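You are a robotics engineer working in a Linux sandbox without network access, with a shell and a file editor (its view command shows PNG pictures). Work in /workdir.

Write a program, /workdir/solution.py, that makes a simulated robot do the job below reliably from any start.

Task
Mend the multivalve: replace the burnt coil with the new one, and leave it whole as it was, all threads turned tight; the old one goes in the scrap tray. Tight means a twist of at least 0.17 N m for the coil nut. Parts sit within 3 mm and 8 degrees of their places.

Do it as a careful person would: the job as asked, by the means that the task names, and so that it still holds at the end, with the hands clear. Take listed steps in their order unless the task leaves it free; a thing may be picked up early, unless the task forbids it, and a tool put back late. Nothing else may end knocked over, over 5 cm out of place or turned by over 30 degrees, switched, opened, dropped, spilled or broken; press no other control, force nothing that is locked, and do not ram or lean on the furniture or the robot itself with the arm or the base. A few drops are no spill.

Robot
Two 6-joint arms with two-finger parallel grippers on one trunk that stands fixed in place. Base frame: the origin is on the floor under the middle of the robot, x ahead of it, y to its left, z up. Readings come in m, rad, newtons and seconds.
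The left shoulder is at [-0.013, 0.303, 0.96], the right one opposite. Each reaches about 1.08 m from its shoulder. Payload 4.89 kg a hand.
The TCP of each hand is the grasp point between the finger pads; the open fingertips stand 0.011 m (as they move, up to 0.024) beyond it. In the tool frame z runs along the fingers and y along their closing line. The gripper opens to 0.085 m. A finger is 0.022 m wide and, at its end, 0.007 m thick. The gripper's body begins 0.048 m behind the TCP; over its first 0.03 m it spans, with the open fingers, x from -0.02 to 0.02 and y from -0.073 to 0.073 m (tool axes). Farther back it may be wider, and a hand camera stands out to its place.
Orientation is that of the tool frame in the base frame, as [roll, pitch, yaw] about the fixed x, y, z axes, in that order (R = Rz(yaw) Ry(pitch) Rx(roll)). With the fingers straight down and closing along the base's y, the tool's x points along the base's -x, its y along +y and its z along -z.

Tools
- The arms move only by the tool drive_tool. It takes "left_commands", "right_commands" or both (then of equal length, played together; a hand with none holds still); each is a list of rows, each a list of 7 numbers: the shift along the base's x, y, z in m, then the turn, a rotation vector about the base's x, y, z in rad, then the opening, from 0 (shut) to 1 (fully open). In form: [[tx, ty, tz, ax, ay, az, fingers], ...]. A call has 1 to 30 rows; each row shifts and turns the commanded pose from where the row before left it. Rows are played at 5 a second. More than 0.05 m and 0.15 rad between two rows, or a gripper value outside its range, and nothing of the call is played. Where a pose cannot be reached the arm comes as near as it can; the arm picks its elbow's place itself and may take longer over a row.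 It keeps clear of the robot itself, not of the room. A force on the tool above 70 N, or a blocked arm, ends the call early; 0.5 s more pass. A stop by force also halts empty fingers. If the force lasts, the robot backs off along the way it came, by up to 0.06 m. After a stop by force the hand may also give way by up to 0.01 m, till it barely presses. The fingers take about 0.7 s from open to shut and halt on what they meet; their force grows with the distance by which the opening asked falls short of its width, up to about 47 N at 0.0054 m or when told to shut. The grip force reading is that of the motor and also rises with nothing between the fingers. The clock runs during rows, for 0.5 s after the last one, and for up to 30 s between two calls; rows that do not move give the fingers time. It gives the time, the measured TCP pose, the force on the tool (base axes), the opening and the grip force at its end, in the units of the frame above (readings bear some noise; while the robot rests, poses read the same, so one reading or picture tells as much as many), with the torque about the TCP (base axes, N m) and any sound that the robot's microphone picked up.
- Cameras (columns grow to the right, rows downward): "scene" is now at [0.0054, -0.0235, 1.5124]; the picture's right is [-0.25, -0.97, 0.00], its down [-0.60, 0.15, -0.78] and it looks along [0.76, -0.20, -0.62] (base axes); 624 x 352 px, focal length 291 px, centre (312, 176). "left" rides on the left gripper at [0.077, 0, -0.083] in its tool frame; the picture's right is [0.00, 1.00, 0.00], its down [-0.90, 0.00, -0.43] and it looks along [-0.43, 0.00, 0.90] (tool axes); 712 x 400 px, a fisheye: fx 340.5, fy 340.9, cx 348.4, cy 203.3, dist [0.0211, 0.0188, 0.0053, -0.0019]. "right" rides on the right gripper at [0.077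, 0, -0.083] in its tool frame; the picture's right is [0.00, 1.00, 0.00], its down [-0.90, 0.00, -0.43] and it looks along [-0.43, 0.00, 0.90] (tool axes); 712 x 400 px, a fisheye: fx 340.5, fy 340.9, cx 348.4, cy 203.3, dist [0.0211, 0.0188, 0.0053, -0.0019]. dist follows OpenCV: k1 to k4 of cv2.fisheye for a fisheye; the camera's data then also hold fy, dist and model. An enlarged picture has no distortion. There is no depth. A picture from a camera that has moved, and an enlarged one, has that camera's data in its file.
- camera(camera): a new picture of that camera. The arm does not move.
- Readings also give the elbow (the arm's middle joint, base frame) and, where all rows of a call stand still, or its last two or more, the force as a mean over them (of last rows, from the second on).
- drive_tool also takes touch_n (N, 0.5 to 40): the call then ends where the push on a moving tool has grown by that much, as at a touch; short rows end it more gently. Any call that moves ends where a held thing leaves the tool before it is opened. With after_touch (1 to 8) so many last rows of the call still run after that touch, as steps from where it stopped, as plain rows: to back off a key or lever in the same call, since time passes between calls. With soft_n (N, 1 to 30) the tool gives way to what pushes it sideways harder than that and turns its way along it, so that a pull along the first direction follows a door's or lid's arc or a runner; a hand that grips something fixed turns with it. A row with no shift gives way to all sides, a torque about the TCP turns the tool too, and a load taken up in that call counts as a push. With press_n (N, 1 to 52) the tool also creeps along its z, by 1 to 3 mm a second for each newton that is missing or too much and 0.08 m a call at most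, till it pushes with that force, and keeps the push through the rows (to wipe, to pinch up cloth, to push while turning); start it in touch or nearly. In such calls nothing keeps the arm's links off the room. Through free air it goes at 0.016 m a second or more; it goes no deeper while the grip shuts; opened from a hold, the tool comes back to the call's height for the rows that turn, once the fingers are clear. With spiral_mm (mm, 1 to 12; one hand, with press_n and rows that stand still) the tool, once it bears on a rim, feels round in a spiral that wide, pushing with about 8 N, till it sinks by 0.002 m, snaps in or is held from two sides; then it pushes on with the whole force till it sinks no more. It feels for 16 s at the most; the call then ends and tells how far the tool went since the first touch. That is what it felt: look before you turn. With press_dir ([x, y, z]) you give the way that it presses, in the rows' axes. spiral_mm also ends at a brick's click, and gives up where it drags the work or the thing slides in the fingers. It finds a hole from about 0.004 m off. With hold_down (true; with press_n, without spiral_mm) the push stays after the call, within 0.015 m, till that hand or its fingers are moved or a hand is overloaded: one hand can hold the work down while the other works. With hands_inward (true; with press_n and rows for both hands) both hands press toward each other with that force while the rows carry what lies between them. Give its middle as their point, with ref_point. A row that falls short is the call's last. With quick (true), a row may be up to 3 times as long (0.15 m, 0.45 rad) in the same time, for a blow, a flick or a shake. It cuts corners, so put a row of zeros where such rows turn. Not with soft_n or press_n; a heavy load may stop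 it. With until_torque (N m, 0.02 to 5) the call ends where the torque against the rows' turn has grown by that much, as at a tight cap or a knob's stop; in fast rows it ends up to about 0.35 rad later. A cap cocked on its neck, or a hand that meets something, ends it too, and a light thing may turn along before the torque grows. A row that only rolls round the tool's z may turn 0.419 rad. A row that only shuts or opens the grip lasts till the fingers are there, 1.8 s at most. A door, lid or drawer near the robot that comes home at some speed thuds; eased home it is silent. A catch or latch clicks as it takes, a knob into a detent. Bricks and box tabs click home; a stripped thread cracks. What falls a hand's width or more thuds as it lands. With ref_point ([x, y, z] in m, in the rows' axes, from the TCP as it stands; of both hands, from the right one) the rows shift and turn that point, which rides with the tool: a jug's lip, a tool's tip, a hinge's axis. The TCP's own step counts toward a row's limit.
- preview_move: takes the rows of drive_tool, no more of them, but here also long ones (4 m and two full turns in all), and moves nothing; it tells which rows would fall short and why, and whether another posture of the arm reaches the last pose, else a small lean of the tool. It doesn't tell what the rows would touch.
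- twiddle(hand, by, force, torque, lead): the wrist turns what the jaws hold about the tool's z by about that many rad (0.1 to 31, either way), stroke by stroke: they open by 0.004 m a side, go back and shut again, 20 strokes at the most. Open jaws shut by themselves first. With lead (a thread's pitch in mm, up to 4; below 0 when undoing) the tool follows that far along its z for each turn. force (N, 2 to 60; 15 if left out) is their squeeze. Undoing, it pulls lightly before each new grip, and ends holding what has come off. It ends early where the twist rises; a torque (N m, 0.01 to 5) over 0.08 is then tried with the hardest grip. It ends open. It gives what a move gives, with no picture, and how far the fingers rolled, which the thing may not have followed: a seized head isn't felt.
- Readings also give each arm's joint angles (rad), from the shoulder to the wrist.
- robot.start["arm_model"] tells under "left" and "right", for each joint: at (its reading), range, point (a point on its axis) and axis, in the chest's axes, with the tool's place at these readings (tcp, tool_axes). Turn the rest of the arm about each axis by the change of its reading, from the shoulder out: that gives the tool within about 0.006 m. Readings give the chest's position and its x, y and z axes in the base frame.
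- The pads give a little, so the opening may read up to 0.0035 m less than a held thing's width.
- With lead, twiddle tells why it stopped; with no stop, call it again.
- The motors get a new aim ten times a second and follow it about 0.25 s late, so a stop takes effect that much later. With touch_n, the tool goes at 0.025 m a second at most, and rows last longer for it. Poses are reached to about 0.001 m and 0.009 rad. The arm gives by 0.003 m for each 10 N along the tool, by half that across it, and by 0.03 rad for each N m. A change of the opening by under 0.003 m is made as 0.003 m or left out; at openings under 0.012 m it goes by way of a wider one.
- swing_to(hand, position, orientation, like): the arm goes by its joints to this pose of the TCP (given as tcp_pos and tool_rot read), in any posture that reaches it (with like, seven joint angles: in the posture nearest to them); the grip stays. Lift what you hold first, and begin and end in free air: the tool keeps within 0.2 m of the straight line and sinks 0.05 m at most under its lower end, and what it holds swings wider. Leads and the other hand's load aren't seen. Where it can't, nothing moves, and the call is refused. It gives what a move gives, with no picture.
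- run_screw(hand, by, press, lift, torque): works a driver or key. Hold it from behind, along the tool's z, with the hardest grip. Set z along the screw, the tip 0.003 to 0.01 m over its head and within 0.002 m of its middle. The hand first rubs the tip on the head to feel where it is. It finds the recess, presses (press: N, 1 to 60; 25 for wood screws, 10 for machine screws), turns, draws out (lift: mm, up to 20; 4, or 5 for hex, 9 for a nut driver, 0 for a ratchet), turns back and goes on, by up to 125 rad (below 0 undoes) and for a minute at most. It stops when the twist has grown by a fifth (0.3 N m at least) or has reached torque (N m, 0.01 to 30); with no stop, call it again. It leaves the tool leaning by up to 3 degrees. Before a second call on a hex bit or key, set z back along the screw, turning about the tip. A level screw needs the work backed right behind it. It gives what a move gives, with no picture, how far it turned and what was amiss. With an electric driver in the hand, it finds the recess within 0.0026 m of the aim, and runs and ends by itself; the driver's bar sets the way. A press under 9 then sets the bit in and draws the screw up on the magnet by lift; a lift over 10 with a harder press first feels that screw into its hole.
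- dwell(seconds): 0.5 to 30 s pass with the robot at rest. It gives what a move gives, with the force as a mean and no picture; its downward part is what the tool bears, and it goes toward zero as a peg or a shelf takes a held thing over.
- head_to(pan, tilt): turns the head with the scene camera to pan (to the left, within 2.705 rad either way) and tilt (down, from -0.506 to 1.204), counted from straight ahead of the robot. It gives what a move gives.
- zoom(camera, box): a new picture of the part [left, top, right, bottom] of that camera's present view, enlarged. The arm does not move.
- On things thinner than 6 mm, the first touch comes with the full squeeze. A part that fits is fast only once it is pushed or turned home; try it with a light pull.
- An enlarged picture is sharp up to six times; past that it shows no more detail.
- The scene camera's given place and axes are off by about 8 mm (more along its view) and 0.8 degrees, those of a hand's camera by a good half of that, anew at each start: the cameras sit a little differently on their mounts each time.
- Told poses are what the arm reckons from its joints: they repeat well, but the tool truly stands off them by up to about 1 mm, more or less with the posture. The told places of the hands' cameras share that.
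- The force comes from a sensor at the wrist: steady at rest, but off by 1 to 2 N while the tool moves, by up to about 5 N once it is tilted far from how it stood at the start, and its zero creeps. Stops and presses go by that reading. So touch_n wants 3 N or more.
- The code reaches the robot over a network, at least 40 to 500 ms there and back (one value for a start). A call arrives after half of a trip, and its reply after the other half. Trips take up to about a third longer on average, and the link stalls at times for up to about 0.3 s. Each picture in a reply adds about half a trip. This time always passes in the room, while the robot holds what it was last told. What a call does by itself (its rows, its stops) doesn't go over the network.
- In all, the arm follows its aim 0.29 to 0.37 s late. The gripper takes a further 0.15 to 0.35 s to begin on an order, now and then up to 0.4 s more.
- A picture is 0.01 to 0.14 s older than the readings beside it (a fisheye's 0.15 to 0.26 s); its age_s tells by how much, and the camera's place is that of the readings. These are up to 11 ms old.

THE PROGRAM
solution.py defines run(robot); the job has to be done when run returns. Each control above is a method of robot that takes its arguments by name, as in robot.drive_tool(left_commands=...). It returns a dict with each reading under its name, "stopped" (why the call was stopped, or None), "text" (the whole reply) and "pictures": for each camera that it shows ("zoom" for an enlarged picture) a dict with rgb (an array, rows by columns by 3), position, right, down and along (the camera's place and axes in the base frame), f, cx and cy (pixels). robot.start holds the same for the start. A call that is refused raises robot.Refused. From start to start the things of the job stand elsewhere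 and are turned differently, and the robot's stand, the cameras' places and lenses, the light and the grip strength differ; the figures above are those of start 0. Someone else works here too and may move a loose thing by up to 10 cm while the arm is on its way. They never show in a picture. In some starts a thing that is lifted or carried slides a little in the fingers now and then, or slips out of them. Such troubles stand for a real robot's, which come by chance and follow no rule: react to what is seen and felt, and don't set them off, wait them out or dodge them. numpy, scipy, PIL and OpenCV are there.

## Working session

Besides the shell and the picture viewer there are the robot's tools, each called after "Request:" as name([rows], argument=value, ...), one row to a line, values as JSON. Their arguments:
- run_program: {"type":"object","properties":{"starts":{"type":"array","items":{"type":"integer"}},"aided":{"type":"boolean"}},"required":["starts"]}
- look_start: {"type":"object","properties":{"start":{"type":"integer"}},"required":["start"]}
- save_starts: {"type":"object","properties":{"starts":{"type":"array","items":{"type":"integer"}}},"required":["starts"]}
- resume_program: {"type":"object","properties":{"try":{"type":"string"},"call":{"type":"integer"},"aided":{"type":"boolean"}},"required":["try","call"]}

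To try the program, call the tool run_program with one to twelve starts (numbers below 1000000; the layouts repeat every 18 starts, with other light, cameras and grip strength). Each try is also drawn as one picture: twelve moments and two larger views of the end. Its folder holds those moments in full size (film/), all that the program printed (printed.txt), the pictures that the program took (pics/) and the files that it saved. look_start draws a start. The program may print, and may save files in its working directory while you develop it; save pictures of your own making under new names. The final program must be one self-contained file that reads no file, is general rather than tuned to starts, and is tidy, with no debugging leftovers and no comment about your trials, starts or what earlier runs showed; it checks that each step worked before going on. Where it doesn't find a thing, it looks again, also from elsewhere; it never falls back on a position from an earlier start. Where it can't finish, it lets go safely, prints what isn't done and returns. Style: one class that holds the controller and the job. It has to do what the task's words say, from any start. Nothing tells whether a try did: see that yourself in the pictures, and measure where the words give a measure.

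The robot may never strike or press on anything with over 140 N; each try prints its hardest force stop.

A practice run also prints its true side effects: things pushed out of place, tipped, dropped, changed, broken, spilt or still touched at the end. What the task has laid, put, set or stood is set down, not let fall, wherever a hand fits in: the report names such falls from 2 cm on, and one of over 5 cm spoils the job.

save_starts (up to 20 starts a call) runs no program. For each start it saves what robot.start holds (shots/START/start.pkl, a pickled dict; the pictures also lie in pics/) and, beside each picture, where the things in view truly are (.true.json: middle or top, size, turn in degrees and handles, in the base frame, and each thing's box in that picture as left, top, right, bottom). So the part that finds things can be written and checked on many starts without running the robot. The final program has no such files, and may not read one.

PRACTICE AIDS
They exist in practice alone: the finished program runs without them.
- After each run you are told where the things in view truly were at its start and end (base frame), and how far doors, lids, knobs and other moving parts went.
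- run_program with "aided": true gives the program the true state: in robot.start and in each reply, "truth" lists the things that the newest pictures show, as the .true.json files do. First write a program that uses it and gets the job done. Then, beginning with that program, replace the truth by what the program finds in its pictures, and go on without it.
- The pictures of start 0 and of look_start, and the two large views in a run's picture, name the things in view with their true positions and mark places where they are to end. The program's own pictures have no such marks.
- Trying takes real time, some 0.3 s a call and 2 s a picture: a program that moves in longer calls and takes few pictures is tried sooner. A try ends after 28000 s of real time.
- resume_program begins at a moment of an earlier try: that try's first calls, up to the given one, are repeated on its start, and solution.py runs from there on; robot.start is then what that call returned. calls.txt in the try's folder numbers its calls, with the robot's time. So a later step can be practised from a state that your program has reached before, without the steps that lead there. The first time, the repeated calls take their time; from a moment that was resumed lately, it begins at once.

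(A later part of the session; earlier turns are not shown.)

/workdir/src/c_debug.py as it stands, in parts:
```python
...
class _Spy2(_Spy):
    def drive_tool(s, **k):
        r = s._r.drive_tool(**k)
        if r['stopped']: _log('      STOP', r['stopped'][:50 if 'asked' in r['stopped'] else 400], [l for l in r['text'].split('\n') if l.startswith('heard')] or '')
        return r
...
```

```bash
cd /workdir && python - <<'E'
for s in range(132,144):
    L=[l.split() for l in open(f'runs/048_start{s}/calls.txt')]
    t=[float(l[1]) for l in L]
    n=len(L)
    print(s,' '.join(f"{L[i][0]}{'' if L[i][3]=='drive_tool' else L[i][3][0].upper()}:{t[i]-t[i-1]:.1f}" for i in range(n-62,n-28)))
E
```

```text
132 425:0.8 426:1.1 427:1.1 428:1.6 429:5.2 430D:1.1 431:1.2 432:1.7 433:1.6 434:1.7 435:1.6 436:1.7 437:1.6 438:1.7 439:1.6 440:1.7 441:1.6 442:1.7 443:1.6 444:1.7 445:1.6 446:1.7 447:1.6 448:1.6 449:1.4 450:6.2 451:1.7 452Z:0.0 453:3.0 454:2.4 455:1.1 456:1.0 457:1.3 458Z:0.0
133 330:1.3 331:1.6 332:5.7 333:1.7 334:3.4 335Z:0.2 336:1.5 337:1.9 338:6.6 339:2.8 340:3.5 341Z:0.3 342:1.6 343:1.2 344:1.3 345:2.4 346:5.9 347D:1.1 348:1.5 349:1.9 350:1.8 351:1.9 352:1.9 353:1.8 354:1.7 355:1.5 356:6.1 357:1.2 358:1.5 359Z:0.1 360:5.1 361:2.7 362:1.2 363:1.7
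134 338Z:0.1 339:1.3 340:1.7 341:6.4 342:2.5 343:3.3 344Z:0.0 345:1.5 346:1.7 347:5.9 348:1.5 349:3.3 350Z:0.1 351:1.4 352:1.7 353:5.4 354D:1.1 355:1.3 356:1.7 357:1.7 358:1.7 359:1.7 360:1.7 361:1.5 362:1.4 363:5.7 364:1.1 365:1.1 366:1.3 367Z:0.1 368:3.5 369:2.5 370:1.5 371Z:0.1
135 398:1.6 399:2.4 400:5.8 401:1.7 402:3.6 403Z:0.2 404:1.6 405:1.8 406:6.8 407:1.7 408:3.5 409Z:0.2 410:1.7 411:1.3 412:1.3 413:1.7 414:1.1 415D:1.2 416:1.8 417:1.9 418:1.9 419:1.9 420:2.0 421:1.7 422:1.5 423:6.3 424:1.5 425Z:0.2 426:6.6 427:2.7 428:1.4 429:1.3 430:1.7 431Z:0.2
136 310:1.9 311:6.7 312:2.8 313:3.7 314Z:0.3 315:1.8 316:1.4 317:1.4 318:2.0 319:6.3 320:1.9 321:3.7 322Z:0.4 323:1.8 324:1.4 325:2.1 326:5.4 327D:1.3 328:2.2 329:2.0 330:2.0 331:2.0 332:2.1 333:2.0 334:2.0 335:2.0 336:2.0 337:1.9 338:1.6 339:5.9 340:1.8 341Z:0.4 342:4.1 343:2.8
137 338:7.5 339:2.4 340:3.3 341Z:0.3 342:1.3 343:1.7 344:5.5 345:1.5 346:3.3 347Z:0.1 348:1.5 349:0.9 350:1.1 351:1.1 352:1.5 353:6.7 354:1.3 355:3.3 356Z:0.1 357:1.6 358:0.9 359:1.7 360:0.9 361D:1.3 362:1.4 363:1.7 364:1.7 365:1.7 366:1.7 367:1.6 368:1.5 369:1.4 370:5.9 371:1.5
138 317Z:0.4 318:1.9 319:1.4 320:1.9 321:6.8 322:3.1 323:3.7 324Z:0.3 325:1.9 326:1.5 327:1.4 328:1.8 329:6.7 330:2.7 331:3.7 332Z:0.4 333:1.9 334:1.5 335:1.9 336:5.5 337D:1.4 338:1.8 339:2.0 340:2.0 341:2.1 342:2.0 343:2.0 344:1.8 345:1.7 346:5.6 347:1.8 348Z:0.4 349:3.7 350:2.8
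139 333:3.3 334Z:0.1 335:1.3 336:1.1 337:1.1 338:1.6 339:5.5 340:1.5 341:3.3 342Z:0.1 343:1.5 344:0.9 345:1.1 346:1.4 347:1.3 348D:1.0 349:1.5 350:1.7 351:1.7 352:1.7 353:1.6 354:1.7 355:1.7 356:1.5 357:1.3 358:5.3 359:1.1 360:1.0 361:1.5 362Z:0.1 363:4.0 364:2.5 365:1.1 366:1.0
140 429Z:0.1 430:1.3 431:2.2 432:6.0 433D:1.0 434:1.4 435:1.7 436:1.7 437:1.7 438:1.8 439:1.7 440:1.7 441:1.8 442:1.7 443:1.7 444:1.8 445:1.7 446:1.7 447:1.8 448:1.7 449:1.7 450:1.8 451:1.7 452:1.7 453:1.8 454:1.7 455:1.5 456:1.4 457:6.7 458:1.3 459:1.2 460:1.1 461Z:0.1 462:3.0
141 382:5.7 383:2.2 384:3.6 385Z:0.3 386:1.8 387:1.4 388:1.4 389:1.9 390:7.6 391:2.7 392:3.5 393Z:0.4 394:1.7 395:1.4 396:2.4 397:1.3 398D:1.4 399:1.8 400:2.0 401:2.0 402:2.0 403:1.9 404:2.0 405:1.9 406:2.0 407:1.8 408:1.6 409:5.8 410:1.7 411Z:0.4 412:3.4 413:2.8 414:1.4 415:1.3
142 327:6.3 328D:1.1 329:1.5 330:1.7 331:1.7 332:1.7 333:1.8 334:1.7 335:1.7 336:1.7 337:1.7 338:1.7 339:1.7 340:1.8 341:1.7 342:1.7 343:1.7 344:1.7 345:1.7 346:1.7 347:1.7 348:1.7 349:1.4 350:1.3 351:6.3 352:1.2 353:1.1 354:1.7 355Z:0.1 356:3.3 357:2.6 358:1.1 359:1.5 360Z:0.0
143 376:2.1 377:5.6 378D:1.1 379:1.4 380:1.8 381:1.8 382:1.7 383:1.8 384:1.8 385:1.7 386:1.8 387:1.8 388:1.8 389:1.7 390:1.8 391:1.8 392:1.8 393:1.7 394:1.8 395:1.8 396:1.8 397:1.7 398:1.8 399:1.8 400:1.6 401:1.4 402:6.7 403:1.2 404:1.2 405:1.6 406Z:0.1 407:3.6 408:2.6 409:1.2
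```

```bash
cd /workdir && cmp solution.py old/solution_final3.py && cat > dev/breakaway.py <<'E'
def run(robot):
    s = robot.start
    hand = min(('left', 'right'), key=lambda h: s[h + '_tcp_pos'][2])
    print('width', round(s[hand + '_grip_width'], 4), 'open moment', s[hand + '_moment'][2])
    def drive(rows):
        return robot.drive_tool(**{hand + '_commands': rows})
    still = [[0, 0, 0, 0, 0, 0, 0]]
    r = drive(still * 4)
    out = [r[hand + '_moment'][2]]
    for _ in range(26):
        r = drive([[0, 0, 0, 0, 0, .015, 0]] + still * 3)
        out.append(r[hand + '_moment'][2])
    print('grip', round(r[hand + '_grip_width'], 4), 'undoing twist:', ' '.join(f'{m:.2f}' for m in out))
E
cp dev/breakaway.py solution.py
```

```text
(no output)
```

Request:
resume_program(try="048_start143", call=400)

```text
start 143: the program ran to its end; ended at 838 s after 27 calls; force stops 0; side effects: mv nut is still touched; picture: runs/049_start143/film.png
truly, at the start (base frame, m): coil middle [0.656, 0.215, 0.783], turned 178.0 degrees; sealing collar middle [0.708, 0.347, 0.87], turned -52.0 degrees; coil nut middle [0.708, 0.347, 0.881], turned -52.0 degrees; housing lid middle [0.719, 0.334, 0.87], turned -52.0 degrees; burnt coil middle [0.708, 0.347, 0.851], turned -52.0 degrees; scrap top [0.671, 0.539, 0.772], turned -49.0 degrees; next turn key middle [0.435, 0.596, 0.795], slid to -0.0 (shut 0.0, open 0.003); back turn key middle [0.406, 0.632, 0.795], slid to -0.0 (shut 0.0, open 0.003); turn call box middle [0.423, 0.61, 0.78], turned -52.0 degrees; duster middle [0.548, 0.422, 0.779], its own corners [[0.549, 0.488, 0.771], [0.539, 0.484, 0.776], [0.521, 0.488, 0.777], [0.546, 0.489, 0.789]], 29% lying open; bulb kit box middle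 [0.566, 0.736, 0.813], turned -138.0 degrees; coin middle [0.308, 0.743, 0.773], turned -142.0 degrees; coin middle [0.324, 0.768, 0.773], turned -142.0 degrees; coin middle [0.279, 0.751, 0.773], turned -142.0 degrees; coin dish middle [0.299, 0.767, 0.777], turned -142.0 degrees
truly, at the end (base frame, m): coil middle [0.709, 0.347, 0.851], turned -51.0 degrees; sealing collar middle [0.709, 0.347, 0.87], turned -49.0 degrees; coil nut middle [0.708, 0.347, 0.881], turned 118.0 degrees; housing lid middle [0.914, 0.274, 0.808], turned -57.0 degrees; burnt coil middle [0.671, 0.537, 0.787], turned -67.0 degrees; scrap top [0.671, 0.539, 0.772], turned -49.0 degrees; multivalve middle [0.719, 0.334, 0.825], turned -52.0 degrees; duster middle [0.543, 0.418, 0.78], its own corners [[0.549, 0.484, 0.771], [0.538, 0.481, 0.776], [0.521, 0.487, 0.778], [0.548, 0.486, 0.789]], 29% lying open; scrap tray middle [0.671, 0.539, 0.78], turned -49.0 degrees; leaflet middle [1.014, 0.526, 0.9], turned -58.0 degrees; next turn key middle [0.435, 0.596, 0.795], slid to -0.0 (shut 0.0, open 0.003); turn call box middle [0.423, 0.61, 0.78], turned -52.0 degrees; bulb kit box middle [0.566, 0.736, 0.813], turned -138.0 degrees; back turn key middle [0.406, 0.632, 0.795], slid to -0.0 (shut 0.0, open 0.003)
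truly, parts that move: next turn key slides from 0 (shut) to 3 (open) mm: -0 at the start, -0 to -0 on the way, -0 at the end; back turn key slides from 0 (shut) to 3 (open) mm: -0 at the start, -0 to -0 on the way, -0 at the end; till cash key slides from 0 (shut) to 3 (open) mm: -0 at the start, -0 to -0 on the way, -0 at the end; till total key slides from 0 (shut) to 3 (open) mm: -0 at the start, -0 to -0 on the way, -0 at the end; till void key slides from 0 (shut) to 3 (open) mm: -0 at the start, -0 to -0 on the way, -0 at the end
width 0.0365 open moment 0.0
grip 0.0232 undoing twist: 0.22 0.15 -0.03 -0.01 -0.11 -0.16 -0.18 -0.25 -0.23 -0.21 -0.26 -0.23 -0.18 -0.15 -0.17 -0.12 -0.13 -0.09 -0.08 -0.07 -0.08 -0.05 -0.05 -0.04 -0.06 -0.05 -0.06
```

Request:
resume_program(try="048_start140", call=455)

```text
start 140: the program ran to its end; ended at 902 s after 27 calls; force stops 0; side effects: mv nut is still touched; picture: runs/050_start140/film.png
truly, at the start (base frame, m): coil middle [0.913, 0.142, 0.784], turned -142.0 degrees; sealing collar middle [0.865, 0.309, 0.871], turned -40.0 degrees; coil nut middle [0.865, 0.309, 0.882], turned -40.0 degrees; housing lid middle [0.878, 0.298, 0.871], turned -40.0 degrees; burnt coil middle [0.865, 0.309, 0.852], turned -40.0 degrees; scrap top [0.789, 0.488, 0.773], turned -37.0 degrees; back turn key middle [0.51, 0.525, 0.796], slid to -0.0 (shut 0.0, open 0.003); next turn key middle [0.546, 0.496, 0.796], slid to -0.0 (shut 0.0, open 0.003); turn call box middle [0.532, 0.507, 0.781], turned -40.0 degrees; coin middle [0.391, 0.614, 0.774], turned -130.0 degrees; coin middle [0.362, 0.616, 0.774], turned -130.0 degrees; coin middle [0.402, 0.641, 0.774], turned -130.0 degrees; coin dish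 middle [0.378, 0.635, 0.778], turned -130.0 degrees; oil filter box middle [0.539, 0.735, 0.819], turned -46.0 degrees; bulb kit box middle [0.646, 0.66, 0.814], turned 54.0 degrees; duster middle [0.692, 0.348, 0.781], its own corners [[0.68, 0.413, 0.772], [0.671, 0.408, 0.777], [0.652, 0.408, 0.778], [0.677, 0.413, 0.79]], 29% lying open
truly, at the end (base frame, m): coil middle [0.865, 0.309, 0.852], turned -40.0 degrees; sealing collar middle [0.865, 0.309, 0.871], turned -37.0 degrees; coil nut middle [0.865, 0.309, 0.882], turned 110.0 degrees; housing lid middle [0.953, 0.433, 0.809], turned -31.0 degrees; burnt coil middle [0.79, 0.485, 0.788], turned -25.0 degrees; scrap top [0.789, 0.488, 0.773], turned -37.0 degrees; multivalve middle [0.878, 0.298, 0.826], turned -40.0 degrees; duster middle [0.692, 0.348, 0.781], its own corners [[0.68, 0.413, 0.772], [0.671, 0.408, 0.777], [0.652, 0.408, 0.778], [0.677, 0.413, 0.79]], 29% lying open; scrap tray middle [0.789, 0.488, 0.781], turned -37.0 degrees; next turn key middle [0.546, 0.496, 0.796], slid to -0.0 (shut 0.0, open 0.003); turn call box middle [0.532, 0.507, 0.781], turned -40.0 degrees; leaflet middle [1.106, 0.645, 0.902], turned -28.0 degrees; bulb kit box middle [0.646, 0.66, 0.814], turned 54.0 degrees; back turn key middle [0.51, 0.525, 0.796], slid to -0.0 (shut 0.0, open 0.003)
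truly, parts that move: back turn key slides from 0 (shut) to 3 (open) mm: -0 at the start, -0 to -0 on the way, -0 at the end; next turn key slides from 0 (shut) to 3 (open) mm: -0 at the start, -0 to -0 on the way, -0 at the end; till cash key slides from 0 (shut) to 3 (open) mm: -0 at the start, -0 to -0 on the way, -0 at the end; till total key slides from 0 (shut) to 3 (open) mm: -0 at the start, -0 to -0 on the way, -0 at the end; till void key slides from 0 (shut) to 3 (open) mm: -0 at the start, -0 to -0 on the way, -0 at the end
width 0.0371 open moment 0.0
grip 0.023 undoing twist: 0.00 -0.10 -0.23 -0.24 -0.21 -0.24 -0.20 -0.21 -0.11 -0.17 -0.09 -0.13 -0.15 -0.12 -0.10 -0.11 -0.06 -0.08 -0.07 -0.04 -0.07 -0.05 -0.06 -0.05 -0.03 -0.04 -0.01
```

Request:
resume_program(try="048_start135", call=421)

```text
start 135: the program ran to its end; ended at 922 s after 27 calls; force stops 0; side effects: mv nut is still touched; picture: runs/051_start135/film.png
truly, at the start (base frame, m): coil middle [0.959, 0.087, 0.767], turned 68.0 degrees; housing lid middle [0.896, 0.223, 0.854], turned -46.0 degrees; burnt coil middle [0.884, 0.235, 0.835], turned -46.0 degrees; scrap top [0.829, 0.422, 0.756], turned -43.0 degrees; next turn key middle [0.588, 0.457, 0.779], slid to -0.0 (shut 0.0, open 0.003); back turn key middle [0.556, 0.49, 0.779], slid to -0.0 (shut 0.0, open 0.003); turn call box middle [0.575, 0.47, 0.764], turned -46.0 degrees; bulb kit box middle [0.705, 0.609, 0.797], turned 48.0 degrees; oil filter box middle [0.608, 0.695, 0.802], turned -52.0 degrees; coin middle [0.448, 0.591, 0.757], turned -136.0 degrees; coin middle [0.461, 0.617, 0.757], turned -136.0 degrees; coin dish middle [0.437, 0.614, 0.761], turned -136.0 degrees; coin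 middle [0.419, 0.597, 0.757], turned -136.0 degrees; duster middle [0.717, 0.294, 0.764], its own corners [[0.712, 0.36, 0.755], [0.702, 0.355, 0.761], [0.684, 0.357, 0.762], [0.709, 0.36, 0.773]], 29% lying open
truly, at the end (base frame, m): coil middle [0.884, 0.235, 0.835], turned -44.0 degrees; sealing collar middle [0.884, 0.235, 0.855], turned -42.0 degrees; housing lid middle [0.956, 0.373, 0.792], turned -36.0 degrees; burnt coil middle [0.828, 0.421, 0.771], turned -10.0 degrees; scrap top [0.829, 0.422, 0.756], turned -43.0 degrees; multivalve middle [0.896, 0.223, 0.809], turned -46.0 degrees; duster middle [0.717, 0.294, 0.764], its own corners [[0.712, 0.36, 0.755], [0.702, 0.355, 0.761], [0.684, 0.357, 0.762], [0.709, 0.36, 0.773]], 29% lying open; scrap tray middle [0.829, 0.422, 0.765], turned -43.0 degrees; next turn key middle [0.588, 0.457, 0.779], slid to -0.0 (shut 0.0, open 0.003); turn call box middle [0.575, 0.47, 0.764], turned -46.0 degrees; bulb kit box middle [0.705, 0.609, 0.797], turned 48.0 degrees; back turn key middle [0.556, 0.49, 0.779], slid to -0.0 (shut 0.0, open 0.003)
truly, parts that move: next turn key slides from 0 (shut) to 3 (open) mm: -0 at the start, -0 to -0 on the way, -0 at the end; back turn key slides from 0 (shut) to 3 (open) mm: -0 at the start, -0 to -0 on the way, -0 at the end; till cash key slides from 0 (shut) to 3 (open) mm: -0 at the start, -0 to -0 on the way, -0 at the end; till total key slides from 0 (shut) to 3 (open) mm: -0 at the start, -0 to -0 on the way, -0 at the end; till void key slides from 0 (shut) to 3 (open) mm: -0 at the start, -0 to -0 on the way, -0 at the end; till no sale key slides from 0 (shut) to 3 (open) mm: -0 at the start, -0 to -0 on the way, -0 at the end
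width 0.0369 open moment 0.01
grip 0.0232 undoing twist: 0.08 0.08 0.13 0.16 0.14 0.01 -0.03 -0.07 -0.09 -0.22 -0.19 -0.15 -0.18 -0.15 -0.20 -0.13 -0.21 -0.18 -0.16 -0.09 -0.10 -0.14 -0.02 -0.11 -0.02 -0.09 -0.06
```

```bash
cd /workdir && cp old/solution_final3.py solution.py && wc -l solution.py
```

```text
1252 solution.py
```

```bash
cd /workdir && cmp solution.py old/solution_final3.py && cmp solution.py runs/048_start143/solution.py && echo "same as the program run on 132-143" && grep -n "truth\|open(\|pickle\|imwrite\|\.save" solution.py; ls runs | tail -5
```

```text
same as the program run on 132-143
048_start142
048_start143
049_start143
050_start140
051_start135
```

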